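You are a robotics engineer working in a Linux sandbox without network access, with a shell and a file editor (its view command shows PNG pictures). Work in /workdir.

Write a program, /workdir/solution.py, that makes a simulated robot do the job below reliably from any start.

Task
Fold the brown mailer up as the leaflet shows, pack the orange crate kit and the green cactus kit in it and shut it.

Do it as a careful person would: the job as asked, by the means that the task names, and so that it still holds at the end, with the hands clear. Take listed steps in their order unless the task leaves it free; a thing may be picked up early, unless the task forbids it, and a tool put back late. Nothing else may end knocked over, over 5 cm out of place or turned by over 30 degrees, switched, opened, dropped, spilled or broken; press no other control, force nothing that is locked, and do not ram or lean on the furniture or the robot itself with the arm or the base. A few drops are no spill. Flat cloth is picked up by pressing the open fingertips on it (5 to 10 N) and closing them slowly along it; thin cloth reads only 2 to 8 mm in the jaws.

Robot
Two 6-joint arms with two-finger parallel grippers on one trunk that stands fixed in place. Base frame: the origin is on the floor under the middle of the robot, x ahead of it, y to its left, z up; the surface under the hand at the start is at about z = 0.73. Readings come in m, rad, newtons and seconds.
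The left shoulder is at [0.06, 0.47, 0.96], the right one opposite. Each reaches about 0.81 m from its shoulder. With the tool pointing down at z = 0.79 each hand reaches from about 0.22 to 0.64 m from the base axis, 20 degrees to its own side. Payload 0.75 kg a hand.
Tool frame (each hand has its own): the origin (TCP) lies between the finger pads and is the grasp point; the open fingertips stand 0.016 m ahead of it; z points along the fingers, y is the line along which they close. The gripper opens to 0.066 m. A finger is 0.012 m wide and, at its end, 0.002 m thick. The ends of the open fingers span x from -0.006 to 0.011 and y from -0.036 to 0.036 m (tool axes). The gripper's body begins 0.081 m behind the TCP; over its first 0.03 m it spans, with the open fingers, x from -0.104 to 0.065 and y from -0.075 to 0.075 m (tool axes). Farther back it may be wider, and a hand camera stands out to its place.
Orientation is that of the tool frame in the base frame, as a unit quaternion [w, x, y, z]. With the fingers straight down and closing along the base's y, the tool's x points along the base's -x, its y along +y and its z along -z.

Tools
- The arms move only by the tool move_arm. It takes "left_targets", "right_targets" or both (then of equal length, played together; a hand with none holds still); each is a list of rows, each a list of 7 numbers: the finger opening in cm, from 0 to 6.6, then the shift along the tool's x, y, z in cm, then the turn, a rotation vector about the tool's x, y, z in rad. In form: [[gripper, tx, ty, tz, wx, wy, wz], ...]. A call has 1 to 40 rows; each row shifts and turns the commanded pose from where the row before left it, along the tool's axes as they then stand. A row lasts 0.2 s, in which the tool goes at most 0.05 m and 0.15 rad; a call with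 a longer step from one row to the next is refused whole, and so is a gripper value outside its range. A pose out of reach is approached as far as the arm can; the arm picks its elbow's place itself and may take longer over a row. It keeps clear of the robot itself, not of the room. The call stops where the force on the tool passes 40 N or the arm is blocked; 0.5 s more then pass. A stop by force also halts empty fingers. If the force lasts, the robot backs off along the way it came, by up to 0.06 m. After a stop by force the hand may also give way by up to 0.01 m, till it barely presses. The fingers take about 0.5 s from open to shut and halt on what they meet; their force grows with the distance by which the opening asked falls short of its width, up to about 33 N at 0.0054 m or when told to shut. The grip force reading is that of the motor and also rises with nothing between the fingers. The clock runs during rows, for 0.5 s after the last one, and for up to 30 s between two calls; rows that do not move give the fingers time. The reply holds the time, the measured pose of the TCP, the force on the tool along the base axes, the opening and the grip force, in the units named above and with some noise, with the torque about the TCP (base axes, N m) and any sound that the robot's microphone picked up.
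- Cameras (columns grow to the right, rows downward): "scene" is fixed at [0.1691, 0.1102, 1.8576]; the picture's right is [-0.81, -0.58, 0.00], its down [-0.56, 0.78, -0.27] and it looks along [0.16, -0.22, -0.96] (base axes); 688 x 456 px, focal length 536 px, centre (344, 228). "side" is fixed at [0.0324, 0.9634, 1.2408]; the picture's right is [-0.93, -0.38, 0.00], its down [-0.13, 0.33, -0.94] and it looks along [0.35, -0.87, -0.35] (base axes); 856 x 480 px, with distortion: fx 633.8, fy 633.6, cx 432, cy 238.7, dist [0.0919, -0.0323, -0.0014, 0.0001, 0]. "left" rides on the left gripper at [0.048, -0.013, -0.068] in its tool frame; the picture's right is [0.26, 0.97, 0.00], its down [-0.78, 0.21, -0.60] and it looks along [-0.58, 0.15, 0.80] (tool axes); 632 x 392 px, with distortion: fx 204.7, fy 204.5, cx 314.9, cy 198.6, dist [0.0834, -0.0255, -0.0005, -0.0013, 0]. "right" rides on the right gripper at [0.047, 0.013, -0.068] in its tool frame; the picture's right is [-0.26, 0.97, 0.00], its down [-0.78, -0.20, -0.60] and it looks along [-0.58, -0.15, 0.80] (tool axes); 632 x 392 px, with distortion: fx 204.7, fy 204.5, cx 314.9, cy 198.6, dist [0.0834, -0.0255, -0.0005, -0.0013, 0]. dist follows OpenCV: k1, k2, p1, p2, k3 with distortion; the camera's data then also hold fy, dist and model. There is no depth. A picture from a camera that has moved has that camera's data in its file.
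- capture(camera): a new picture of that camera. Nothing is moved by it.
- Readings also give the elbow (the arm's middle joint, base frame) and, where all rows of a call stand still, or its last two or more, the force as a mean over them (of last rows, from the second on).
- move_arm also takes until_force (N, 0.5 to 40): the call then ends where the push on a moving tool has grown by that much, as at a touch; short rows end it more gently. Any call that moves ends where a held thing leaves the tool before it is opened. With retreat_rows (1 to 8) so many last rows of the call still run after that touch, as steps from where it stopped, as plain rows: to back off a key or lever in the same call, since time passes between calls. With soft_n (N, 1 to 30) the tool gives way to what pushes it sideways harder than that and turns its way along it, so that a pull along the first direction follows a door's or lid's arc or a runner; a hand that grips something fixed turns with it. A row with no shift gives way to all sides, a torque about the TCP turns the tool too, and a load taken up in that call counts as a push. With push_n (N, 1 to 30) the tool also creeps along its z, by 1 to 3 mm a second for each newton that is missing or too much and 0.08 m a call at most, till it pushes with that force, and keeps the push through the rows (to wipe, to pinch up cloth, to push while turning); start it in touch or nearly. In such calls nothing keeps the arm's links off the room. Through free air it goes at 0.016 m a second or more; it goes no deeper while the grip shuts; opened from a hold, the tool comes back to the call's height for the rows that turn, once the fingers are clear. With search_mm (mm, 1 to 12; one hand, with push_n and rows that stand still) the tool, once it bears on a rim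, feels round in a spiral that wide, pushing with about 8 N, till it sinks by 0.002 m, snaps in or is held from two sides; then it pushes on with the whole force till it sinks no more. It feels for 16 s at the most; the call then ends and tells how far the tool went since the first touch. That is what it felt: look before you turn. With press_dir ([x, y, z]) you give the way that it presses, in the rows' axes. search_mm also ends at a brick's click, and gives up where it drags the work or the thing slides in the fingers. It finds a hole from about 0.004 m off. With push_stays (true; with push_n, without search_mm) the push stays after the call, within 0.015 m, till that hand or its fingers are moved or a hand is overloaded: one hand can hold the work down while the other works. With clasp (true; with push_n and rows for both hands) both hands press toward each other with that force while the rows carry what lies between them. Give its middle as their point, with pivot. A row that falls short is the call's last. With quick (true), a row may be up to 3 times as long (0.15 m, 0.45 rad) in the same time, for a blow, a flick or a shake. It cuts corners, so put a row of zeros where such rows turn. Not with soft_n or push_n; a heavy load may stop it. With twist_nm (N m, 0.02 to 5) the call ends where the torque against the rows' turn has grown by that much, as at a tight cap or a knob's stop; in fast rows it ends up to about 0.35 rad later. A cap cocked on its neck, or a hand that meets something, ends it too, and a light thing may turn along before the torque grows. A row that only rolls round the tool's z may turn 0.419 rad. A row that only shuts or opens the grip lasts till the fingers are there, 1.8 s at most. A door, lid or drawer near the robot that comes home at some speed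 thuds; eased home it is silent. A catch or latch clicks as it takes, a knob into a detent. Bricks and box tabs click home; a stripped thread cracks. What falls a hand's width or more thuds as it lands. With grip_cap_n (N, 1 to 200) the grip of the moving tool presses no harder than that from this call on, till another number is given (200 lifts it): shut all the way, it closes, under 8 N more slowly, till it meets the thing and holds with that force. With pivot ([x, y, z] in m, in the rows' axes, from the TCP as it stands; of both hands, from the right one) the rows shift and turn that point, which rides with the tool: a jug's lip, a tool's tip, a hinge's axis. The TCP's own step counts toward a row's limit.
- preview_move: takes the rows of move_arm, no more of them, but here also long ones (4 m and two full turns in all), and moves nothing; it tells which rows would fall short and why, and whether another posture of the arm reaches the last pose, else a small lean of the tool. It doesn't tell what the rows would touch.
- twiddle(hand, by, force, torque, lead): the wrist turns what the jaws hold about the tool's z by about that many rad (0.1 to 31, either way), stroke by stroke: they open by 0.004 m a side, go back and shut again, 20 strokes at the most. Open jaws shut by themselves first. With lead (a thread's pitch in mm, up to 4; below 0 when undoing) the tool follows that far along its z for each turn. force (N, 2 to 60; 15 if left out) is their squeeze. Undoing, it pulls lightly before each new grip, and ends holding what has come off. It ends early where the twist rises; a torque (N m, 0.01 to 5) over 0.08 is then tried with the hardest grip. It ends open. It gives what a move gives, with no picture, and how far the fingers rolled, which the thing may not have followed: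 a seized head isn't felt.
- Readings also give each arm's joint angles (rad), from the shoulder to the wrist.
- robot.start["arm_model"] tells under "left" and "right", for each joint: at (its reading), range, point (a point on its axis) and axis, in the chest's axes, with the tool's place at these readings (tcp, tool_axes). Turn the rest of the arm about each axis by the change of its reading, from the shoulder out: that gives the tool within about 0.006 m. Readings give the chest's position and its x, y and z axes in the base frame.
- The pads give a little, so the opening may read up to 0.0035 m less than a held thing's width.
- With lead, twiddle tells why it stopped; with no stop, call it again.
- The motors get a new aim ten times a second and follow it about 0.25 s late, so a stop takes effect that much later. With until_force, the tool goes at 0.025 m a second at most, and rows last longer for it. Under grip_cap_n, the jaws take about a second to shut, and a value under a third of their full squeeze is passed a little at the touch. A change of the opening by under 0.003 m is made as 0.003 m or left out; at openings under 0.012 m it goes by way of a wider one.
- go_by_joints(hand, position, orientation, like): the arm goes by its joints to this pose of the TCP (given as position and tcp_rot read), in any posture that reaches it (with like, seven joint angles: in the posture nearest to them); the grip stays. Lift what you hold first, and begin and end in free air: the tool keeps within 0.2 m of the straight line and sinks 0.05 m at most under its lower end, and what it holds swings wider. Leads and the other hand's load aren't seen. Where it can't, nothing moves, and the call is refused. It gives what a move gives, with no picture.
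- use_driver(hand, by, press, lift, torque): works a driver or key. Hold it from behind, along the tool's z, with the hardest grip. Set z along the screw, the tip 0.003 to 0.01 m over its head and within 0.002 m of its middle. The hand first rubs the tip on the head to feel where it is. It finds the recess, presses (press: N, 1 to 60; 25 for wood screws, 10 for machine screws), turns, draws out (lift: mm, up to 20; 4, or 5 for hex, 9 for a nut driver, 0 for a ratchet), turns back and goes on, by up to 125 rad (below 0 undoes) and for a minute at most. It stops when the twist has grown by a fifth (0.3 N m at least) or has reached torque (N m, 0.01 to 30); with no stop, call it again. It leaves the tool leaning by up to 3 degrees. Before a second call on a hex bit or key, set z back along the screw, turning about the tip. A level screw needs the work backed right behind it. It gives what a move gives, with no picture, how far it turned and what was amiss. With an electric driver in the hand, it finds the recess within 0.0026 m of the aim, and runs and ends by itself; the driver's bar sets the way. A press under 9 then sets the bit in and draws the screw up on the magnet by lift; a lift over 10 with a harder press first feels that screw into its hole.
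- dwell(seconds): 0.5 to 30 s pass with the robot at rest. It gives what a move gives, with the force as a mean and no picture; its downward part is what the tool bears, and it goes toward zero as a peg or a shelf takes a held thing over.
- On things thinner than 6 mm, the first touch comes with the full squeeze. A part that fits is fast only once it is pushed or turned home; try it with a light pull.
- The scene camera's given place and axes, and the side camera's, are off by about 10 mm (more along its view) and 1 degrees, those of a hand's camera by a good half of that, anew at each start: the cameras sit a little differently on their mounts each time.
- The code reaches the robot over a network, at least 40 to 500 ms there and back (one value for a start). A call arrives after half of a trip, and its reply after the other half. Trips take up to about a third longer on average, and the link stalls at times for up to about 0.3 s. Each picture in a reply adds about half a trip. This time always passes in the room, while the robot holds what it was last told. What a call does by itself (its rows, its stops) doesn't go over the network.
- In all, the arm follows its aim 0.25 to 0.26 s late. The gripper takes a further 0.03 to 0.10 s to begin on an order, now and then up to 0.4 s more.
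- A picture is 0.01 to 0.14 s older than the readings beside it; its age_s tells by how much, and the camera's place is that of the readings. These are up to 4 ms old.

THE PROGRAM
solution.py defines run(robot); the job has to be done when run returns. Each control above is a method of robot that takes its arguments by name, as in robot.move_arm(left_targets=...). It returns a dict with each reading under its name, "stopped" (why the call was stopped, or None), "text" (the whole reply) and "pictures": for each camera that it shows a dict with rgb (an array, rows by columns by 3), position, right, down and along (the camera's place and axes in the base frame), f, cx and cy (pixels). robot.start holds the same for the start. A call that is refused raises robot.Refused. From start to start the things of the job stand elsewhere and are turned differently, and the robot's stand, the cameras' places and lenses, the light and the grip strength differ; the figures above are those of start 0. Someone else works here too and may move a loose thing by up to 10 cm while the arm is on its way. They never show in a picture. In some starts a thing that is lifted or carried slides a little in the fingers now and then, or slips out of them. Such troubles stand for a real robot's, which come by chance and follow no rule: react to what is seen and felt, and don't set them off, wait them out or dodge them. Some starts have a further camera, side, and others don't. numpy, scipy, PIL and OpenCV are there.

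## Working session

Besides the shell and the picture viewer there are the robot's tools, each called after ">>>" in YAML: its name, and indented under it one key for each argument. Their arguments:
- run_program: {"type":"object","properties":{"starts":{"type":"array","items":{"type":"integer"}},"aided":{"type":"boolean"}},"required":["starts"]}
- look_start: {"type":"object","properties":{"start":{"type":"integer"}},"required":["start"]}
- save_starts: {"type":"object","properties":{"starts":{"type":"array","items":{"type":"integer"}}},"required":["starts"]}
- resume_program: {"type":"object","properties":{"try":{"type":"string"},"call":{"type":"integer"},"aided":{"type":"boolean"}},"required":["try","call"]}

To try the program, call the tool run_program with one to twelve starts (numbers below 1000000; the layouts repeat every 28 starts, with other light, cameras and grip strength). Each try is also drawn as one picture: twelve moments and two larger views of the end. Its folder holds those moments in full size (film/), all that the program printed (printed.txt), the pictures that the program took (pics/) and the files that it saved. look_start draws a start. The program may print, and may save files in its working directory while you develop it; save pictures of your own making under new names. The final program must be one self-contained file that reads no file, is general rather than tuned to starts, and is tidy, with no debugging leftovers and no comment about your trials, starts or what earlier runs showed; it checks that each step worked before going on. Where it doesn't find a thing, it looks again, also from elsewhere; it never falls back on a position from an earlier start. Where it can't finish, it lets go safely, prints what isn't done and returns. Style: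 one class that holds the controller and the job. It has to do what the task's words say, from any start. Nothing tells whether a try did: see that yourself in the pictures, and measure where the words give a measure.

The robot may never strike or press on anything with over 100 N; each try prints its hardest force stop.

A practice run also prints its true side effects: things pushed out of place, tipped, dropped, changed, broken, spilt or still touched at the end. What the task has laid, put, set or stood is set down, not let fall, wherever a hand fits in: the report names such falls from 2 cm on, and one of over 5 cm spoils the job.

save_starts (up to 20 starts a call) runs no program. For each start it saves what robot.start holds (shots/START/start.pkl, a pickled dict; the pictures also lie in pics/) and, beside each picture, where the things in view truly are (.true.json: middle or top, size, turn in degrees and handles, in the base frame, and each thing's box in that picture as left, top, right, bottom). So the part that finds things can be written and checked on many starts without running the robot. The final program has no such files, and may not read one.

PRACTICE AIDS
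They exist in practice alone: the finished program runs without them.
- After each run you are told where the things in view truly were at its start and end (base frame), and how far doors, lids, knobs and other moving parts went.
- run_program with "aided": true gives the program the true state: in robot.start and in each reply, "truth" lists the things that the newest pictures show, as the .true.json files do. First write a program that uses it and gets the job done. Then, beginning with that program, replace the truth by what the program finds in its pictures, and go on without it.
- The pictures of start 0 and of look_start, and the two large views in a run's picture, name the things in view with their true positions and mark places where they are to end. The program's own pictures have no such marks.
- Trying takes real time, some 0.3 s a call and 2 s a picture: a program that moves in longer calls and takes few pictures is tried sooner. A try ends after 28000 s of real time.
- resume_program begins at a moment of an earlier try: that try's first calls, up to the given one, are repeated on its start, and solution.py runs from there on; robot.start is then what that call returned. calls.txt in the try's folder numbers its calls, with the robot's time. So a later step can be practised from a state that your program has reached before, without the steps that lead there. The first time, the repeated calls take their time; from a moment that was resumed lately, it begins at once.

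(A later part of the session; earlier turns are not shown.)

```bash
cd /workdir && cat src/d_edges.py src/e_labels.py; cat dev/trk.py dev/geo.py dev/dry.py dev/DRY dev/DR dev/build.py
```

```text
# Following the mailer as it is folded: the edges of its panels are matched with those in the pictures.
# A shape is the mailer's x, y and yaw, then each panel's angle on its crease (rad), in this order.
NAMES = list(PANELS)
LABELS = np.argmax([painted([panel[3]]) for panel in PANELS.values()] + [np.full(GRID.shape[:2], 0.4)], 0)
PARENTS = np.array([NAMES.index(parent or "floor") for parent, *_ in PANELS.values()])
DIRECTIONS, EDGE_STEP = 16, 0.005
# How far a crease can turn either way, by the last word of its panel's name.
RANGE = {"front": (0, 130), "back": (0, 110), "lid": (-35, 96), "tuck": (-10, 120), "outer": (0, 96), "top": (0, 95),
         "inner": (0, 110), "ear": (-60, 120), "wing": (-25, 120)}


def make_edges():
    """Points on both rims of every panel's free edges: the panel, the point, the edge's direction, the way out."""
    rows = []
    for number, (name, (parent, point, axis, _)) in enumerate(PANELS.items()):
        outline = corners(name, 0)
        for a, b in zip(outline, np.roll(outline, -1, 0)):
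            if parent and norm(np.cross([a, b] - mm(*point, 0), np.r_[axis, 0])) < 0.001:
                continue
            along, count = unit(b - a), int(norm(b - a) / EDGE_STEP + 0.5)
            out = np.cross(along, [0, 0, 1])
            out *= np.sign(out @ (a - outline.mean(0)))
            for share in (np.arange(count) + 0.5) / max(count, 1):
                rows += [(number, a + share * (b - a) + [0, 0, z], along, out) for z in (0, CARD)]
    return [np.array(column) for column in zip(*rows)]


OWNER, EDGE, ALONG, OUTWARD = make_edges()


def shape_frames(shapes):
    """For each shape, the frames of all panels."""
    frames = np.tile(np.eye(4), (len(shapes), len(NAMES), 1, 1))
    frames[:, 0, :3, :3] = Rotation.from_rotvec(np.outer(shapes[:, 2], [0, 0, 1])).as_matrix()
    frames[:, 0, :2, 3], frames[:, 0, 2, 3] = shapes[:, :2], TABLE
    for number, (parent, point, axis, _) in list(enumerate(PANELS.values()))[1:]:
        swing = frames[:, number]
        swing[:, :3, :3] = Rotation.from_rotvec(np.outer(shapes[:, 2 + number], np.r_[axis, 0])).as_matrix()
        swing[:, :3, 3] = mm(*point, 1.5) - swing[:, :3, :3] @ mm(*point, 1.5)
        frames[:, number] = frames[:, NAMES.index(parent)] @ swing
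    return frames


def placed(frames, chosen, points):
    """The chosen ones of the edges' points, where each shape's frames put them."""
    mine = frames[:, OWNER[chosen]]
    return np.einsum("knij,nj->kni", mine[..., :3, :3], points[chosen]) + mine[..., :3, 3]


def in_sight(frames, chosen):
    """Which edge points no panel hides; the frames are given in the camera's."""
    back = inv(frames)
    eyes = back[..., :3, 3]
    sight = eyes[:, OWNER[chosen]] - EDGE[chosen]
    points = placed(frames, chosen, EDGE)
    clear = (sight[..., 2] * (EDGE[chosen, 2] - CARD / 2) > 0) | (np.sum(sight * OUTWARD[chosen], -1) > 0)
    for number in range(len(NAMES)):
        here = points @ back[:, number, :3, :3].transpose(0, 2, 1) + eyes[:, number, None]
        depth, height = here[..., 2] - CARD / 2, eyes[:, number, None, 2] - CARD / 2
        crossing = here + (eyes[:, number, None] - here) * (depth / (depth - height + 1e-9))[..., None]
        column, row = np.moveaxis(np.clip((crossing - GRID[0, 0])[..., :2] / CELL + 0.5, 0, np.subtract(LABELS.shape[::-1], 1)), -1, 0)
        clear &= (depth * height > 0) | (LABELS[row.astype(int), column.astype(int)] != number) | (OWNER[chosen] == number)
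    return clear & (points[..., 2] > 0.02)


def edge_maps(seen):
    """For each direction, how clearly an edge with that normal runs through each pixel."""
    span = np.dstack(np.meshgrid(*2 * [np.arange(-5.0, 6)]))
    normals = [ray(180 * k / DIRECTIONS) for k in range(DIRECTIONS)]
    power = 0
    for channel, width, least in ((1, 0.65, 0.014), (0, 1.3, 0.004)):
        slopes, image = [], seen[..., channel].copy()
        for normal in normals:
            across, along = span @ normal, span @ [-normal[1], normal[0]]
            kernel = across * np.exp(-(across / width) ** 2 / 2 - (along / 2.6) ** 2 / 2)
            slopes.append(cv2.filter2D(image, -1, kernel / np.sum(kernel * across)) ** 2)
        grain = np.median(np.max(slopes, 0)[::4, ::4][seen[::4, ::4, 2] > 0].tolist() + [0])
        clutter = [blur(slopes[k - DIRECTIONS // 2], 3) for k in range(DIRECTIONS)]
        power = power + np.array(slopes) / np.float32(least ** 2 + 6 * grain + 3 * np.array(clutter))
    maps, best = [], power.max(0)
    for plane, normal in zip(power, normals):
        beside = [cv2.warpAffine(plane, np.c_[np.eye(2), step * normal], plane.shape[::-1]) for step in (-1, 1)]
        maps.append((plane >= np.maximum(*beside)) * (plane > 0.7 * best) * plane / (plane + 1))
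    return np.array(maps, np.float32)


def with_edges(view):
    """A view with its edges, sharp and softened, and with how far its camera may be off."""
    width, slack = (2.2, mm(1.2, 1.2, 1.2, 4, 4, 4)) if view["camera"] in HANDS else (1.0, mm(0.8, 0.8, 0.8, 0.1, 0.1, 0.1))
    sharp = edge_maps(features(view["rgb"])) * view["free"]
    soft = [np.minimum(blur(plane, width) * 2.5 * width, 1) for plane in sharp]
    soft = np.array([(plane - 0.7 * blur(plane, 6) - 0.1) * view["free"] for plane in soft])
    return dict(view, sharp=sharp, soft=soft, width=width, slack=slack)


def look_up(maps, at, normal=None):
    """Values at pixels; of a stack of edge maps, from the one for this normal."""
    column, row = (np.clip(at[..., i] + 0.5, 0, maps.shape[-1 - i] - 1).astype(int) for i in (0, 1))
    if normal is None:
        return maps[row, column]
    direction = np.round(np.arctan2(normal[..., 1], normal[..., 0]) / np.pi * DIRECTIONS).astype(int)
    return maps[direction % DIRECTIONS, row, column]


def project(view, frames, chosen):
    """Pixels of edge points, the edges' normals there, and how much each point is worth."""
    frames = view["back"] @ frames
    at = pixels(view, placed(frames, chosen, EDGE))
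    step = pixels(view, placed(frames, chosen, EDGE + EDGE_STEP * ALONG)) - at
    length = norm(step, axis=-1) + 1e-6
    return at, step[..., ::-1] * [1, -1] / length[..., None], np.minimum(length / 6, 1)


def shown(view, shape):
    """The edge points that should show in a view."""
    frames, every = shape_frames(shape[None]), np.arange(len(EDGE))
    return every[in_sight(view["back"] @ frames, every)[0]]


def surprise(deviation):
    return 2 * np.log1p(np.square(deviation) / 2)


def search_place(views, shape, trust, shift, swing):
    """The shape at its best place within a shift and a swing; `trust` weighs the panels' edges."""
    coarse = 1 + (shift > 0.02) + (shift > 0.06)
    span = np.linspace(-1, 1, 2 * int(shift / 0.002 / coarse) + 1)
    shifts = np.dstack(np.meshgrid(span, span, 0)).reshape(-1, 3)
    every = [shown(view, shape)[::2 * coarse - 1] for view in views]
    maps = [view["soft"] if coarse == 1 else np.array([blur(plane, 0.7 * coarse * view["width"]) * coarse ** 2
                                                       for plane in view["soft"]]) for view in views]
    best = (-np.inf, shape)
    for share in np.linspace(-1, 1, 2 * int(swing / 0.015 / coarse) + 1):
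        turned = shape + np.eye(len(shape))[2] * share * swing
        frames, score = shape_frames(turned[None]), -surprise(3 * np.hypot(norm(shifts, axis=1), share))
        for view, chosen, soft in zip(views, every, maps):
            _, normal, worth = project(view, frames, chosen)
            points = placed(view["back"] @ frames, chosen, EDGE) + shift * shifts[:, None] @ view["back"][:3, :3].T
            score = score + look_up(soft, pixels(view, points), normal) @ (worth[0] * trust[OWNER[chosen]])
        if score.max() > best[0]:
            best = score.max(), turned + np.r_[shift * shifts[score.argmax(), :2], np.zeros(len(shape) - 2)]
    return best[1]


def search_angle(views, shape, number, angles, cost, trust):
    """The shape with one crease at the best of these angles; `trust` weighs the panels' edges."""
    shapes = np.tile(shape, (len(angles), 1))
    shapes[:, 2 + number] = angles
    frames, chosen = shape_frames(shapes), np.flatnonzero(trust[OWNER] > 0)
    score = -cost - 1e3 * (placed(frames, chosen, EDGE)[..., 2].min(1) < TABLE - 0.004)
    for view in views:
        at, normal, worth = project(view, frames, chosen)
        worth = worth * in_sight(view["back"] @ frames, chosen) * trust[OWNER[chosen]]
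        score = score + np.sum(look_up(view["soft"], at, normal) * worth, 1)
    return shapes[score.argmax()]


def refine(views, shape, expected, spread, widths):
    """Draws a shape onto the edges nearest to its own; each camera may give a little too."""
    count, reach = len(shape), np.arange(-7.0, 8)
    slack = np.concatenate([view["slack"] for view in views])
    nudges = np.zeros(len(slack))
    every = [shown(view, shape) for view in views]
    for width in widths:
        frames = shape_frames(shape + np.vstack([np.zeros(count), 1e-5 * np.eye(count)]))
        offset = np.r_[expected - shape, -nudges]
        prior = 1 / (np.r_[spread, slack] ** 2 + offset ** 2 / 4)
        information, pull = np.diag(prior), prior * offset
        for i, (view, chosen) in enumerate(zip(views, every)):
            own_part = slice(6 * i, 6 * i + 6)
            backs = [nudge(nudges[own_part] + step) @ view["back"] for step in np.vstack([np.zeros(6), 1e-5 * np.eye(6)])]
            at, normal, worth = project(dict(view, back=backs[0]), frames, chosen)
            moved = pixels(view, placed(np.array(backs)[1:, None] @ frames[0], chosen, EDGE))
            slopes = np.sum((np.vstack([at[1:], moved]) - at[0]) * normal[0], -1).T / 1e-5
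            jacobian = np.zeros((len(chosen), len(pull)))
            jacobian[:, :count], jacobian[:, count:][:, own_part] = slopes[:, :count], slopes[:, count:]
            found = look_up(view["sharp"], at[0] + reach[:, None, None] * normal[0], normal[0]).T
            found = found * np.exp(-(reach / (width * view["width"])) ** 2 / 2)
            total = found.sum(1) + 1e-6
            weight = 0.4 * worth[0] * total / (total + 0.4) * look_up(view["free"], at[0])
            information += jacobian.T @ (jacobian * weight[:, None])
            pull += jacobian.T @ (weight * (found @ reach) / total)
        step = np.linalg.solve(information, pull)
        shape, nudges = shape + step[:count], nudges + step[count:]
    return shape


def likeness_of(views, shape):
    """How much better than by chance a shape's edges show in the views."""
    frames, size, found = shape_frames(shape[None]), 20, 0
    for view in views:
        chosen = shown(view, shape)
        at, normal, worth = project(view, frames, chosen)
        size += np.sum(worth * look_up(view["free"], at))
        found += np.sum(worth * look_up(view["soft"], at, normal))
    return found / size


def fit_shape(views, shape, expected, slack):
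    """From about the right place, finds the creases one by one from the floor outward, then fits all together."""
    spread, shape = np.r_[0.02, 0.02, 0.2, rad(slack[1:])], np.r_[shape[:3], expected[3:]]
    for again in (False, True):
        for number in np.flatnonzero(slack > 1):
            angles = np.arange(*RANGE[NAMES[number].split()[-1]], 1.5)
            off = (angles - np.degrees(expected[2 + number])) / slack[number]
            near = (np.abs(off) < np.abs(off).min() + 5) | (slack[number] > 4)
            trust = (PARENTS == number) * np.where(again | (slack < 4), 1, 0.2) + np.eye(len(NAMES))[number]
            shape = search_angle(views, shape, number, rad(angles[near]), surprise(off[near]), trust)
        if not again:
            shape = search_place(views, shape, np.ones(len(NAMES)), 0.0081, rad(4))
        shape = refine(views, shape, expected, spread, (1.2, 1, 0.8, 0.6) if again else (1.4, 1.2))
    return shape
# A kit: its length, width and height (m), and its place across the box (mm). Its frame lies under its middle, y along it.
KITS = {"orange": (0.085, 0.050, 0.017, 27), "green": (0.075, 0.045, 0.018, -29)}
# Its top face, painted in patches: from and to in shares of its width, then of its length, and the colour.
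WHITE, WOOD = (230, 228, 220), (175, 148, 108)
PRINT = {"orange": [(-0.5, -0.2, -0.5, 0.5, (222, 108, 45)), (-0.45, -0.25, -0.25, 0.25, (228, 175, 140)),
                    (-0.07, 0.4, -0.44, -0.15, (220, 182, 132))],
         "green": [(-0.5, -0.2, -0.5, 0.5, (65, 150, 72)), (-0.45, -0.25, -0.28, 0.28, (150, 195, 150)),
                   (-0.12, 0.2, -0.4, -0.19, (140, 185, 135)), (0.23, 0.43, -0.37, -0.23, (215, 115, 65))]}


def hues(name, rgb):
    """How much each pixel has of a kit's colour, and of white."""
    red, green, blue = cv2.split(np.log(rgb.astype(np.float32) + 15))
    colour = red - green - 0.17 if name == "orange" else green - np.maximum(red, blue) + 0.02
    return [np.clip(colour, 0, 0.35), np.minimum(np.minimum(red, green), blue) - 5]


def label(name, cell, yaw):
    """A kit's top face with a rim of table, turned by this yaw, and the cells that it covers."""
    length, width = KITS[name][:2]
    span = np.arange(-int(0.057 / cell), int(0.057 / cell) + 1) * cell
    across, along = np.moveaxis(np.dstack(np.meshgrid(span, span)) @ turn(2, yaw)[:2, :2] / [width, length], -1, 0)

    def cover(left, right, near, far):
        return (np.clip(np.minimum(across - left, right - across) * width / cell + 0.5, 0, 1)
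                * np.clip(np.minimum(along - near, far - along) * length / cell + 0.5, 0, 1))[..., None]

    image = np.array(WOOD, float)
    for *patch, colour in [(-0.5, 0.5, -0.5, 0.5, WHITE)] + PRINT[name]:
        image = image + cover(*patch) * (colour - image)
    return hues(name, image), cover(-0.6, 0.6, -0.56, 0.56)[..., 0].astype(np.float32)


def search_kit(name, view, around, reach, yaws, cell):
    """Best match of a kit in the plane of the pose `around`, within reach of it: how alike it is, and its pose."""
    def total(image, kernel):
        return cv2.matchTemplate(image, kernel, cv2.TM_CCORR)

    half = int(0.057 / cell)
    span = np.arange(-half - int(reach / cell), half + int(reach / cell) + 1) * cell
    points = apply(view["back"] @ around, np.dstack(np.meshgrid(span, span, KITS[name][2])))
    at = pixels(view, points)
    softness = np.median(norm(np.diff(at, axis=0), axis=-1)) / 2.5
    valid = (sample(view["free"], at) * (points[..., 2] > 0.02)).astype(np.float32)
    layers = [layer * valid for layer in hues(name, sample(blur(view["rgb"], np.clip(softness, 0.3, 2)), at))]
    best = (-np.inf, 0, 0, 0)
    for yaw in yaws:
        models, mask = label(name, cell, yaw)
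        count, score = total(valid, mask) + 1, 1
        for layer, model in zip(layers, models):
            model = (model - np.sum(model * mask) / mask.sum()) * mask
            mean, whole = total(layer, mask) / count, np.sum(model ** 2)
            varied = np.maximum(total(layer ** 2, mask) - count * mean ** 2, 0) + 0.1 * whole
< truncated lines 266-291 >
...d.state[-3:]+=R.uniform(-1,1,3)*[.08,.08,.5]
    f0=dict(d.fold); s0=d.state[-3:].copy(); t=time.process_time()
    place,T=truth(ps); views=[with_edges(d.view(c)) for c in('scene','left','right')]; d.track(views,ps[0]['names'])
    if place is None: return f'{run}:{k} no truth',None,{}
    g=np.r_[ps[0].get('gauge',np.array(GAUGE.get(start,(0,0)))/1000)[:2],0]
    e=d.state[-3:]-g-place; e0=s0-g-place; e=np.r_[e[:2]*1000,np.degrees(wrap(e[2]))]; e0=np.r_[e0[:2]*1000,np.degrees(wrap(e0[2]))]
    A={n:d.fold[n]-v for n,v in T.items()}
    bad=' '.join(f"{SHORT[n]}{'*' if n in ps[0]['names'] else ''}:{f0[n]:.0f}>{d.fold[n]:.0f}({T[n]:.0f})" for n in T if abs(A[n])>(2.5 if n in('front','back') else 6))
    if len(sys.argv)==2 and sys.argv[1].count(':')==2:
        ims=[]
        for v in views:
            sc=v['camera']=='scene'; raw,im=overlay(d,v,2.2 if sc else 1,(632,392),both=False)
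            if not sc:
                c=pixels(v,apply(v['back']@d.mailer(),np.array((0,.02,.04)))); raw,im=overlay(d,v,1,(632,392),both=False,at=(316,196))
            ims.append(im)
        cv2.imwrite(f'/workdir/tmp/trk{k}.png',np.hstack(ims))
    return f"{run}:{k} {ps[0]['where'].split('>')[-1].split(':')[0][:11]} {e0.round(0).astype(int)}>{e} q{d.likeness:.2f} {bad}",e,A
if __name__=='__main__':
    import multiprocessing as mp
    jobs=[]
    for a in sys.argv[1:]:
        run,start,*ks=a.split(':'); L,_=looks(run,start)
        if ks and '-' in ks[0]: lo,hi=map(int,ks[0].split('-')); ks=[k for k in L if lo<=k<=hi]
        else: ks=list(map(int,ks[0].split(','))) if ks else list(L)
        jobs+=[(run,int(start),k,L[k]) for k in ks]
    t=time.time(); R=mp.Pool(2).map(one,jobs,1); lim=float(os.environ.get('LIM',0))
    for l,e,A in R:
        if e is None or max(abs(e)*[1,1,2])>=lim or '(' in l: print(l)
    E=np.array([e for _,e,_ in R if e is not None]); print('n',len(E),'median',np.median(E,0),'mad',np.median(abs(E-np.median(E,0)),0),f'{(time.time()-t)*2/len(R):.1f}s each')
    if len(sys.argv)==2 and sys.argv[1].count(':')==2 and len(jobs)<5: cv2.imwrite('/workdir/tmp/a.png',cv2.resize(np.vstack([cv2.imread(f'/workdir/tmp/trk{j[2]}.png') for j in jobs]),None,fx=.84,fy=.84,interpolation=cv2.INTER_AREA))
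"""dry run: kinematics and clearances of the job's paths, no simulator"""
import pickle,os
from core import *
import core
from scipy.spatial import cKDTree
np.set_printoptions(precision=1,suppress=True,linewidth=190)
def boxpts(x,y,z,step=8):
    g=[np.linspace(a,b,max(2,int((b-a)/step)+1)) for a,b in(x,y,z)]
    P=np.stack(np.meshgrid(*g),-1).reshape(-1,3)
    return P[np.any([np.isin(P[:,i],(g[i][0],g[i][-1])) for i in range(3)],0)]
def parts(hand,gap):
    out={}
    for s,n in((1,'f+'),(-1,'f-')):
        P=[]
        for d in np.r_[0:30:2,30:98:5]:
            w=4.8+min(d,75)*.31; t=2+min(d,75)*.39
            for u in np.linspace(-1,1,5):
                P+= [(u*w,s*gap*500,-d),(u*max(4.8,w*.45),s*(gap*500+t),-d)]
        out[n]=np.array(P)
    out['rail']=boxpts((-23,17),(-75,75),(-131,-97))
    out['d405']=np.vstack([boxpts((-110,-62),(-22,22),(-166,-100)),boxpts((-62,-20),(-15,15),(-150,-125))])
    out['cam']=boxpts((34,60),np.array((-12,12))+13*SIDE[hand],(-104,-80))
    out['body']=boxpts((-25,25),(-30,30),(-230,-131),12)
    return {k:v/1000 for k,v in out.items()}
def panel_pts(name,step=.003):
    o=np.array(PANELS[name][3],np.float32)/1000; lo,hi=o.min(0),o.max(0)
    G=np.stack(np.meshgrid(*[np.linspace(a,b,int((b-a)/step)+2) for a,b in zip(lo,hi)]),-1).reshape(-1,2)
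    G=G[[cv2.pointPolygonTest(o*1000,tuple(map(float,g*1000)),True)>-.1 for g in G]]
    return np.c_[G,np.full(len(G),.0015)]
PP={n:panel_pts(n) for n in PANELS}; TREES={n:cKDTree(p) for n,p in PP.items()}
def clear(hand,T,gap,M,fold,lim=8,skip=()):
    res={}; F=panel_frames(fold)
    for k,P in parts(hand,gap).items():
        W=apply(T,P)
        if k[0]!='f':
            z=(W[:,2].min()-TABLE)*1000
            if z<lim: res[k,'table']=z
        d=np.hypot(np.maximum(W[:,0]-.18,0),np.maximum(W[:,2]-.835,0)).min()*1000
        if d<lim+5: res[k,'plate']=d
        for n in PANELS:
            if n in skip or (k[0]=='f' and np.allclose(F[n],np.eye(4))): continue
            d=TREES[n].query(apply(inv(M@F[n]),W),distance_upper_bound=.03)[0].min()*1000-1.5
            if d<(lim if k[0]!='f' else lim/2): res[k,n]=d
    return res
def hands_apart(A,B):
    a,b=[np.vstack([apply(T,p) for p in parts(h,g).values()]) for h,(T,g) in zip(HANDS,(A,B))]
    return cKDTree(a).query(b)[0].min()*1000
def draw(items,M,fold,views=((-90,35),(0,10),(-90,90)),size=520,scale=1000,centre=(0,.02,.08)):
    ims=[]; F=panel_frames(fold)
    for az,el in views:
        e=np.array([np.cos(rad(az))*np.cos(rad(el)),np.sin(rad(az))*np.cos(rad(el)),np.sin(rad(el))]); r=np.array([-np.sin(rad(az)),np.cos(rad(az)),0]); u=np.cross(e,r)
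        px=lambda P:np.round(np.c_[(P-centre)@r,-(P-centre)@u]*scale+size/2).astype(np.int32)
        im=np.full((size,size,3),255,np.uint8)
        for n in PANELS: cv2.polylines(im,[px(apply(F[n],corners(n,.0015)))],True,(30,90,160),1,cv2.LINE_AA)
        for h,T,g in items:
            for k,P in parts(h,g).items(): cv2.polylines(im,[cv2.convexHull(px(apply(inv(M)@T,P)))],True,(200,0,0) if h=='left' else (0,130,0),1,cv2.LINE_AA)
        ims.append(im)
    return np.hstack(ims)
class R0:
    class Refused(Exception): pass
    def __init__(s,n): s.start=pickle.load(open(f'/workdir/shots/{n%28}/start.pkl','rb'))
class Dry:
    """mixin: replaces motion and sight"""
    verbose=True
    def begin(s,x,y,yaw): s.state[-3:]=x,y,rad(yaw); s.rows=0; s.n=0; s.cmd={}; s.snaps=[]
    def p(s,*a): print(*a)
    def move(s,speed=.2,spin=.65,rest=0,free=False,**paths):
        import traceback
        extra={k:paths.pop(k) for k in list(paths) if k not in HANDS}
        rows={h:s.sampled(h,p if isinstance(p,list) else [p],speed,spin) for h,p in paths.items()}
        N=max(map(len,rows.values())); s.rows+=N+rest+3; s.n+=1; worst={}; msg=[]; hh=ca=1e3; lo={h:np.full(6,9.) for h in rows}; hi={h:-lo[h] for h in rows}; jump=0
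        for i in range(N):
            for h,r in rows.items():
                s.goal[h]=T,g,f=r[min(i,len(r)-1)]; q=inverse(inv(s.shoulder[h])@T,s.joints[h]); jump=max(jump,np.abs(q-s.joints[h]).max()); s.joints[h]=s.planned[h]=q
                lo[h]=np.minimum(lo[h],q); hi[h]=np.maximum(hi[h],q)
                s.cmd[h]=s.shoulder[h]@forward(q+GIVE*(forward(q)[1].T@f))[0],g
                for k,d in clear(h,T,g,s.mailer(),s.fold).items(): worst[(h[0],)+k]=min(d,worst.get((h[0],)+k,99))
            hh=min(hh,hands_apart(*[s.goal[h][:2] for h in HANDS]))
            if hh<70 and len(s.cmd)==2: ca=min(ca,hands_apart(*[s.cmd[h] for h in HANDS]))
        for h in rows:
            if lo[h][2]<.55: msg.append(f'{h} REACH q3={lo[h][2]:.2f}')
            if lo[h][4]<.26 and hi[h][4]>-.26: msg.append(f'{h} SING q5={lo[h][4]:.2f}..{hi[h][4]:.2f}')
            if hi[h][1]>1.14: msg.append(f'{h} Q2LIM {hi[h][1]:.2f}')
            if hi[h][4]>2.1 or lo[h][4]<-1.75: msg.append(f'{h} Q5LIM')
            for j in(3,5):
                if max(hi[h][j],-lo[h][j])>2.9: msg.append(f'{h} Q{j+1}LIM {lo[h][j]:.2f}..{hi[h][j]:.2f}')
        if jump>.45: msg.append(f'JUMP {jump:.2f}')
        if hh<20 or ca<12: msg.append(f'HANDS {hh:.0f} cmd {ca:.0f}')
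        st=[f'{f.name}:{f.lineno}' for f in traceback.extract_stack()[:-1] if f.name not in('<module>','run','attempt','fly')][-2:]
        c=' '.join(f"{a}.{b}/{''.join(w[0] for w in n.split()) if ' ' in n else n}={d:.0f}" for (a,b,n),d in worst.items())
        if s.verbose or msg or c: print(s.n,'>'.join(st),''.join(h[0] for h in rows),N,*msg,c)
        s.snaps.append(([(h,*s.goal[h][:2]) for h in HANDS],s.mailer(),dict(s.fold)))
        return True
    def tip(s,hand,joints=None,state=None): return s.shoulder[hand]@forward(s.joints[hand] if joints is None else joints)[0]
    def show(s,*ns,**k): cv2.imwrite('/workdir/tmp/a.png',np.vstack([draw(*s.snaps[n-1],**k) for n in ns]))
def cloud(hand,T,gap,every=3): return np.vstack([apply(T,p[::every]) for p in parts(hand,gap).values()])
def card(M,fold,raised=True):
    F=panel_frames(fold); P=[apply(M@F[n],PP[n][::2]) for n in PANELS if not np.allclose(F[n],np.eye(4))]
    return np.vstack(P) if P else np.zeros((0,3))
def kin_margin(d,h,T):
    q=inverse(inv(d.shoulder[h])@T,np.array([0,0,1.5,0,1.,0]))
    return min((q[2]-.55)*100,(1.15-q[1])*200,(abs(q[4])-.26)*100,(2.1-q[4])*100,(2.9-abs(q[5]))*100,(2.9-abs(q[3]))*100)
def search_holder(d,h,others,folds,ranges,n=1500,gap=0,top=5,z=3):
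    """others: (pose,gap) of the other hand; folds: fold dicts; ranges: x,y,az,slope,roll"""
    o='left' if h=='right' else 'right'; M=d.mailer()
    TH=cKDTree(np.vstack([cloud(o,k[0],k[1]) for k in others])); C=np.vstack([card(M,f) for f in folds]+[np.full((1,3),9.)]); TC=cKDTree(C)
    PS=parts(h,gap); P=np.vstack([p[::3] for p in PS.values()]); B=np.vstack([p[::3] for k,p in PS.items() if k[0]!='f'])
    def score(v):
        T=d.spot(h,(v[0],v[1],z),*v[2:]); k=kin_margin(d,h,T)
        if k<0: return (k,k,0,0,0)
        W=apply(T,P); b=apply(T,B)
        s=(k+15,TH.query(W,distance_upper_bound=.06)[0].min()*1000-8,TC.query(W,distance_upper_bound=.06)[0].min()*1000,min((b[:,2].min()-TABLE)*1000,np.hypot(np.maximum(W[:,0]-.18,0),np.maximum(W[:,2]-.835,0)).min()*1000))
        return (min(s),*s)
    R=np.array(ranges,float); rng=np.random.default_rng(0); V=rng.uniform(R[:,0],R[:,1],(n//2,5)); S=[score(v) for v in V]
    for it in range(10):
        best=np.argsort([-s[0] for s in S])[:12]; N=np.clip(V[rng.choice(best,n//20)]+rng.normal(0,1,(n//20,5))*(R[:,1]-R[:,0])*.06,R[:,0],R[:,1])
        V=np.vstack([V,N]); S+=[score(v) for v in N]
    shown=[]
    for i in np.argsort([-s[0] for s in S]):
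        if all(np.abs((V[i]-u)/(R[:,1]-R[:,0]+1e-6)).max()>.25 for u in shown):
            shown.append(V[i]); print(np.round(V[i]),'min,kin+15,hand-8,card,table',np.round(S[i]))
            if len(shown)>=top: break
def best_orientation(d,h,point,fold,ranges,other=None,touch=(),n=500,gap=0,near=None):
    """orientation with most clearance; fingers may touch the panels in `touch`"""
    M=d.mailer(); F=panel_frames(fold); PS=parts(h,gap)
    def tree(names): return cKDTree(np.vstack([apply(M@F[k],PP[k]) for k in names if not np.allclose(F[k],np.eye(4))]+[np.full((1,3),9.)]))
    TA=tree(PANELS); TF=tree([k for k in PANELS if k not in touch]); TH=cKDTree(cloud(*other)) if other else None
    B=np.vstack([p[::2] for k,p in PS.items() if k[0]!='f']); Fi=np.vstack([p[::2] for k,p in PS.items() if k[0]=='f'])
    def score(v):
        T=d.spot(h,point,*v); k=kin_margin(d,h,T); b=apply(T,B); f=apply(T,Fi)
        s=(k+12,TA.query(b,distance_upper_bound=.05)[0].min()*1000,TF.query(f,distance_upper_bound=.05)[0].min()*1000+12,(b[:,2].min()-TABLE)*1000,TH.query(b,distance_upper_bound=.06)[0].min()*1000-8 if TH else 99)
        return (min(min(s),25)-(0 if near is None else .08*norm(v-near)),*s)
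    R=np.array(ranges,float); rng=np.random.default_rng(0); V=rng.uniform(R[:,0],R[:,1],(n//2,3)); S=[score(v) for v in V]
    for it in range(8):
        best=np.argsort([-s[0] for s in S])[:6]; N=np.clip(V[rng.choice(best,n//16)]+rng.normal(0,1,(n//16,3))*(R[:,1]-R[:,0])*.04,R[:,0],R[:,1])
        V=np.vstack([V,N]); S+=[score(v) for v in N]
    i=np.argmax([s[0] for s in S]); print(np.round(point),np.round(V[i]),'kin+12,body,finger+12,table,hand-8',np.round(S[i][1:])); return V[i]
"""dry run of the whole job: python3 dev/dry.py start first last"""
import sys,os,json,glob; sys.path.insert(0,'/workdir/dev')
from geo import *
import traceback
import core; core.match_kit=lambda n,v,a,r:(0,a)
class D(Dry,Packer):
    def grip(s,h,g,cap=200):
        s.goal[h]=(s.goal[h][0],g,s.goal[h][2]); s.heard+='click' if s.clicky else ''
        s.readings[h+'_finger_gap']=g if g else .009 if traceback.extract_stack()[-2].name=="clamp_side" else s.width if cap<50 else .002; return s.readings[h+'_finger_gap']
    clicky=False; width=.009
    def tamp(s,h): s.clicky=True; Packer.tamp(s,h); s.clicky=False
    def look(s,*n): return [None]*3
    def lag(s,h): return 0
    def locate_kit(s,n): s.width=KITS[n][1]; return s.kits[n]
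    def find_kit(s,n,h,near): return near
    def packed(s,n): return True
    def rake(s,n,k):
        Packer.rake(s,n,k); a,b=s.raked[1][:3,3],s.raked[-1][:3,3]; s.kits[n]=shifted(k,(b-a)*[.85,.85,0]); print('   pulled',n,k[:2,3]*1000,'->',s.kits[n][:2,3]*1000,'slopes',[round(np.degrees(np.arcsin(-f[2,2]))) for f in s.raked])
    def move(s,**k):
        if traceback.extract_stack()[-2].name=='rake' and k.get('speed')==.06: s.raked=next(v for h,v in k.items() if h in HANDS)
        return Dry.move(s,**k)
    def resync(s,h): pass
    def view(s,h): return None
    def slide(s,h,by): s.last=h; return Packer.slide(s,h,by)
    def calibrate(s):
        for l,r in zip(*map(s.viewpoints,HANDS)): s.fly(gap=OPEN,left=l,right=r)
        print('   views',[int((s.viewpoints(h)[0]-s.spot(h,*VIEWS[0],WORK))[1,3]*1000) for h in HANDS],int((s.mailer()-WORK)[1,3]*1000))
        return True
    def find_mailer(s): s.step_aside(*HANDS); return True
    def withdraw(s): raise SystemExit('withdraw')
    def probe(s,t):
        if 'mishap' in t: print(t)
for n in map(int,sys.argv[1].split(',')):
    d=D(R0(n)); d.verbose=bool(os.environ.get('V'))
    T={t['name']:t for f in glob.glob(f'/workdir/shots/{n}/pics/*.true.json') for t in json.load(open(f))['things']}
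    m=T['brown mailer']; d.begin(*m['centre'][:2],m['yaw'])
    for k in KITS:
        t=next(t for a,t in T.items() if a.startswith(k)); d.kits[k]=pose([*t['centre'][:2],TABLE],turn(2,t['yaw']-90))
    for i,(what,*step) in enumerate(d.steps()):
        if int(sys.argv[2])<=i<=int(sys.argv[3]):
            r=d.rows; d.attempt(what,*step); print(f'== {n}: {i} {what} {(d.rows-r)*.2:.0f}s')
    if os.environ.get('SHOW'): d.show(*map(int,os.environ['SHOW'].split(',')))
#!/bin/bash
python3 /workdir/dev/build.py; python3 /workdir/dev/dry.py "$@" 2>&1 | sed -E 's/ [lr].f[+-]\/[a-z]+=[-0-9]+//g' | awk '(NF>4) || /Error|Stop|pulled/' | cut -c1-170
#!/bin/bash
# DR layout first last pattern : dry run, only serious lines (or lines matching pattern)
cd /workdir; dev/DRY $1 $2 $3 2>&1 | grep -E "REACH|LIM|SING|Error|Traceback|line |==|cmd ([0-9]|1[0-3]|-[0-9]+)( |$)|table=-|plate=-${4:+|$4}" | cut -c1-${W:-130}
"""joins src/*.py: the module parts first, then the class parts as one class"""
import glob,re
def text():
    tops,bodies=[],[]
    for f in sorted(glob.glob('/workdir/src/*.py')):
        top,*body=re.split(r'^class \w+:\n',open(f).read(),flags=re.M)
        if top.strip(): tops.append(top.strip('\n'))
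        bodies+=[b.strip('\n') for b in body]
    return '\n\n\n'.join(tops)+'\n\n\nclass Packer:\n    """The controller of the two arms, and the job."""\n\n'+'\n\n'.join(bodies)+'\n'
if __name__=='__main__': open('/workdir/dev/core.py','w').write(text())
```

```bash
cd /workdir && tail -18 src/e_labels.py; head -14 dev/trk.py; cat dev/ed.py dev/LG
```

```text
    layers = [layer * valid for layer in hues(name, sample(blur(view["rgb"], np.clip(softness, 0.3, 2)), at))]
    best = (-np.inf, 0, 0, 0)
    for yaw in yaws:
        models, mask = label(name, cell, yaw)
        count, score = total(valid, mask) + 1, 1
        for layer, model in zip(layers, models):
            model = (model - np.sum(model * mask) / mask.sum()) * mask
            mean, whole = total(layer, mask) / count, np.sum(model ** 2)
            varied = np.maximum(total(layer ** 2, mask) - count * mean ** 2, 0) + 0.1 * whole
            score = score * np.maximum(total(layer, model) - mean * total(valid, model), 0) / np.sqrt(varied * whole)
        _, peak, _, (column, row) = cv2.minMaxLoc(score)
        best = max(best, (peak, span[column + half], span[row + half], yaw))
    return best[0], around @ pose([*best[1:3], 0], turn(2, best[3]))


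def match_kit(name, view, around, reach):
    _, rough = search_kit(name, view, around, reach, range(0, 360, 10), 0.004)
    return search_kit(name, view, rough, 0.007, np.arange(-8, 9), 0.0008)
"""trk.py run:start[:look,look] ... : the tracker on recorded looks; prints errors above thresholds"""
import sys; sys.path.insert(0,'/workdir/dev')
from data import *
GAUGE={133:(-.4,-6.1),123:(1.5,-1.3)}
def setup(ps,run,start):
    d=offline(ps); by={p['camera']:p for p in ps}
    def cap(c):
        p=load(by[c]); p['seen']=features(p['rgb']); return p
    d.capture=cap; d.unsure=ps[0].get('unsure',(.015,rad(6)) if 'press_blank' in ps[0]['where'] else UNSURE)
    d.latched=ps[0].get('latched',{h for h in HANDS if d.fold[h+' inner']>90 and d.fold[h+' top']>70})
    return d
def one(a):
    run,start,k,ps=a; d=setup(ps,run,start); R=np.random.default_rng(k); J=float(os.environ.get('JIT',0))
    for n in ps[0]['names'] if J else ():
def sub(p,*pairs):
    p=p if p.startswith('/') else '/workdir/src/'+p; s=open(p).read()
    for a,b in pairs:
        assert s.count(a)==1,(p,a,s.count(a)); s=s.replace(a,b)
    open(p,'w').write(s)
def cut(p,a,b,new):
    p=p if p.startswith('/') else '/workdir/src/'+p; s=open(p).read(); i=s.index(a); j=s.index(b,i+1) if b else len(s)
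    open(p,'w').write(s[:i]+new+s[j:])
#!/bin/bash
# LG run start [grep -v pattern] : compact log
f=$(ls -d /workdir/runs/$(printf %03d $((10#$1)))_start$2)/log.txt
sed -E 's/fold_side>//; s/ [0-9]+s / /; s/:[0-9]+ \|/ |/' $f | sed -E "s/ ($3)=-?[0-9]+//g" | cut -c1-${W:-150}
```

```bash
cd /workdir && for s in 168 173 175 177 178 179 180 189 192 195; do echo "--- $s"; grep -E "mishap|GAVE|Error|STOPPED|== END" runs/111_start$s/log.txt | cut -c1-150 | head -14; done
```

```text
--- 168
176 270s   mishap: a pose is out of reach le-0,1,-1 g0.0 re0,0,0 g0.0 | 394,-55,-90 F=24 B=33 rw=51
194 293s   mishap: a pose is out of reach le-1,1,-0 g0.0 re0,0,0 g0.0 | 393,-55,-90 F=24 B=33 rw=51
212 318s   mishap: a pose is out of reach le0,-0,-0 g0.0 re0,0,0 g0.0 | 393,-55,-91 F=24 B=33 rw=51
230 342s   mishap: a pose is out of reach le-0,1,-0 g0.0 re0,0,0 g0.0 | 393,-55,-91 F=24 B=33 rw=51
GAVE UP could not fold the back wall: a pose is out of reach
--- 173
299 476s   mishap: a pose is out of reach le-0,-1,1 g26.3 re0,0,0 g0.0 | 398,-35,-101 F=89 B=57 L=-5 lfe=-38 rfe=-38 rbe=82
322 509s   mishap: a pose is out of reach le-2,-4,0 g25.9 re0,0,0 g0.0 | 396,-33,-101 F=82 B=58 L=-5 lfe=-38 rfe=-38 rbe=82
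350 545s   mishap: a pose is out of reach le-3,-0,1 g25.9 re0,0,0 g0.0 | 401,-40,-100 F=80 B=60 L=-5 lfe=-32 rfe=-32 rbe=82
   STOPPED fold_side>raise_side:1661 stopped in row 4 (right hand): the force on the tool passed its limit at 40 N (the reading
453 687s   mishap: the side flap did not come up le-7,-2,1 g25.9 re2,1,-3 g56.9 | 394,-19,-100 F=79 B=60 L=-5 lfe=85 lbe=82 ri=18 rfe=85 rbe=82
   STOPPED raise_side>pry:1134 stopped in row 5 (right hand): the force on the tool passed its limit at 49 N (the reading
   STOPPED raise_side>pry:1134 stopped in row 2 (right hand): the force on the tool passed its limit at 47 N (the reading
480 724s   mishap: stopped in row 2 (right hand): the force on the tool passed its limit at 47 N (the readings are from after the stop); the commanded
   STOPPED raise_side>pry:1140 stopped in row 4 (right hand): the force on the tool passed its limit at 41 N (the reading
   STOPPED raise_side>pry:1140 stopped in row 1 (right hand): the force on the tool passed its limit at 42 N (the reading
506 759s   mishap: stopped in row 1 (right hand): the force on the tool passed its limit at 42 N (the readings are from after the stop); the commanded
   STOPPED raise_side>pry:1134 stopped in row 6 (right hand): the force on the tool passed its limit at 41 N (the reading
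   STOPPED raise_side>pry:1134 stopped in row 1 (right hand): the force on the tool passed its limit at 40 N (the reading
529 790s   mishap: stopped in row 1 (right hand): the force on the tool passed its limit at 40 N (the readings are from after the stop); the commanded
--- 175
   STOPPED lever_front:1526 stopped in row 7 (right hand): the force on the tool passed its limit at 40 N (the reading
164 276s   mishap: its check failed le6,1,4 g65.7 re1,0,1 g65.4 | 397,-52,-93 rw=51
364 631s   mishap: a pose is out of reach le0,0,0 g55.9 re-1,5,4 g2.3 | 396,-29,-99 B=58 lfe=86 lbe=83 ro=36 rt=43 ri=6 rfe=84 rbe=83
   STOPPED fold_side>latch:1816 stopped in row 4 (right hand): the force on the tool passed its limit at 52 N (the reading
   STOPPED fold_side>latch:1816 stopped in row 2 (right hand): the force on the tool passed its limit at 56 N (the reading
449 767s   mishap: stopped in row 2 (right hand): the force on the tool passed its limit at 56 N (the readings are from after the stop); the commanded
475 808s   mishap: the jaws missed the side flap le-2,-3,2 g26.2 re-1,2,4 g0.0 | 392,-25,-94 F=82 B=71 lfe=78 lbe=84 ro=25 rt=72 ri=46 rfe=84 rbe=77
500 848s   mishap: the jaws missed the side flap le1,0,2 g25.8 re-2,1,4 g0.0 | 395,-28,-94 F=78 B=70 lfe=78 lbe=84 ro=19 rt=70 ri=50 rfe=84 rbe=75
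GAVE UP could not fold the right side wall: the jaws missed the side flap
--- 177
42 61s   mishap: the orange kit is out of reach le-4,-4,-3 g65.9 re-3,2,3 g65.9 | 367,-152,-125 
60 83s   mishap: the orange kit is out of reach le-4,-3,-3 g65.9 re-2,-2,2 g65.5 | 367,-152,-125 
80 108s   mishap: the orange kit is out of reach le1,-4,-5 g65.5 re-0,-0,-1 g65.5 | 367,-152,-125 
98 130s   mishap: the orange kit is out of reach le3,-1,0 g65.5 re-1,-2,1 g65.9 | 367,-152,-125 
GAVE UP could not move the kits aside: the orange kit is out of reach
--- 178
23 29s   mishap: its check failed le3,-7,-8 g65.9 re2,-6,1 g65.9 | 407,25,167 
424 671s   mishap: a pose is out of reach le0,0,0 g55.8 re-4,1,5 g2.2 | 399,-15,-102 tilt1 B=60 lfe=84 lbe=84 ro=34 rt=46 ri=5 rfe=86 rbe=82
   STOPPED fold_side>latch:1816 stopped in row 4 (right hand): the force on the tool passed its limit at 59 N (the reading
   STOPPED fold_side>latch:1816 stopped in row 2 (right hand): the force on the tool passed its limit at 58 N (the reading
527 824s   mishap: stopped in row 2 (right hand): the force on the tool passed its limit at 58 N (the readings are from after the stop); the commanded
552 864s   mishap: the jaws missed the side flap le-1,-6,-0 g25.6 re-0,3,3 g0.0 | 389,-18,-97 F=82 B=71 lfe=76 lbe=84 ro=30 rt=61 ri=55 rfe=86 rbe=74
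577 901s   mishap: the jaws missed the side flap le0,1,-0 g25.8 re2,2,5 g0.0 | 396,-23,-96 F=82 B=71 lfe=76 lbe=84 ro=32 rt=68 ri=49 rfe=86 rbe=66
GAVE UP could not fold the right side wall: the jaws missed the side flap
--- 179
284 523s   mishap: a pose is out of reach le2,-0,0 g26.0 re0,0,0 g0.0 | 398,-49,-100 F=88 B=58 L=-3 lfe=-37 rfe=-37 rbe=86
303 560s   mishap: a pose is out of reach le1,1,1 g25.9 re0,0,0 g0.0 | 398,-50,-100 F=85 B=58 L=-3 lfe=-37 rfe=-37 rbe=86
326 600s   mishap: a pose is out of reach le0,3,1 g25.8 re0,0,0 g0.0 | 397,-47,-100 F=83 B=59 L=-3 lfe=-37 rfe=-37 rbe=86
345 636s   mishap: a pose is out of reach le-0,1,0 g25.8 re0,0,0 g0.0 | 397,-47,-100 F=83 B=59 L=-3 lfe=-37 rfe=-37 rbe=86
GAVE UP could not fold the right ears: a pose is out of reach
--- 180
359 697s   mishap: a pose is out of reach le0,0,0 g55.9 re3,5,1 g2.3 | 402,-20,-100 tilt1 B=60 L=-4 lfe=89 lbe=84 ro=31 rt=48 ri=7 rfe=84 rbe=85
   STOPPED fold_side>roll_over:1764 stopped in row 12 (right hand): the held thing left the tool; the commanded pose is now th
   STOPPED fold_side>latch:1816 stopped in row 4 (right hand): the force on the tool passed its limit at 59 N (the reading
   STOPPED fold_side>latch:1816 stopped in row 2 (right hand): the force on the tool passed its limit at 53 N (the reading
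463 876s   mishap: stopped in row 2 (right hand): the force on the tool passed its limit at 53 N (the readings are from after the stop); the commanded
490 923s   mishap: the jaws missed the side flap le-2,-1,1 g25.6 re1,2,2 g0.0 | 385,-27,-98 F=83 B=71 lfe=87 lbe=84 ro=23 rt=54 ri=67 rw=-3 rfe=82 rbe
515 969s   mishap: the jaws missed the side flap le2,-2,1 g25.6 re2,2,3 g0.0 | 395,-25,-96 F=81 B=72 lfe=87 lbe=84 ro=23 rt=53 ri=69 rw=-3 rfe=82 rbe=
GAVE UP could not fold the right side wall: the jaws missed the side flap
--- 189
460 913s   mishap: the orange kit is not where it was le-3,-0,-0 g40.3 re-7,4,15 g65.0 CLICK | 375,-2,-90 F=89 B=89 L=-6 lo=90 lt=80 ro=90 rt=88 ri=92
472 938s   mishap: the orange kit is not where it was le1,2,2 g40.3 re-6,2,14 g65.0 CLICK | 378,3,-90 F=89 B=89 L=-6 lo=90 lt=80 ro=90 rt=92 ri=88 rw=
484 963s   mishap: the orange kit is not where it was le1,1,-1 g39.8 re-8,5,14 g64.4 CLICK | 382,10,-90 F=89 B=89 L=-6 lo=90 lt=80 ro=90 rt=94 ri=86 r
510 1016s   mishap: the orange kit is not where it was le0,0,2 g40.9 re-7,4,14 g64.1 CLICK | 365,-15,-90 F=89 B=89 L=-6 lo=90 lt=80 ro=90 rt=94 ri=86 
GAVE UP could not pack the orange kit: the orange kit is not where it was
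--- 192
   STOPPED lever_front:1526 stopped in row 8 (right hand): the force on the tool passed its limit at 40 N (the reading
174 287s   mishap: its check failed le5,2,5 g66.0 re2,-1,2 g66.0 | 399,-48,-91 rw=51
203 351s   mishap: a pose is out of reach le0,2,0 g0.0 re0,0,0 g0.0 | 407,-47,-91 F=24 B=33 rw=51
223 381s   mishap: a pose is out of reach le0,1,0 g0.0 re0,0,0 g0.0 | 408,-48,-91 F=24 B=33 rw=51
241 410s   mishap: a pose is out of reach le1,1,0 g0.0 re0,0,0 g0.0 | 408,-50,-91 F=24 B=33 rw=51
259 438s   mishap: a pose is out of reach le-0,1,0 g0.0 re0,0,0 g0.0 | 407,-50,-91 F=24 B=33 rw=51
GAVE UP could not fold the back wall: a pose is out of reach
--- 195
343 587s   mishap: the side flap did not come up le-0,-4,2 g26.1 re1,-1,1 g56.8 | 398,-25,-97 F=78 B=58 lfe=88 lbe=83 rfe=87 rbe=84
363 626s   mishap: the jaws missed the side flap le1,1,1 g26.1 re3,1,-1 g0.0 | 397,-25,-97 F=75 B=58 lfe=88 lbe=83 rfe=87 rbe=84
383 660s   mishap: the jaws missed the side flap le2,-0,1 g26.1 re3,1,-1 g0.0 | 398,-26,-97 F=74 B=59 lfe=88 lbe=83 rfe=87 rbe=84
403 694s   mishap: the jaws missed the side flap le2,0,1 g26.1 re4,1,-1 g0.0 | 399,-26,-97 F=74 B=59 lfe=88 lbe=83 rfe=87 rbe=84
GAVE UP could not fold the right side wall: the jaws missed the side flap
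```

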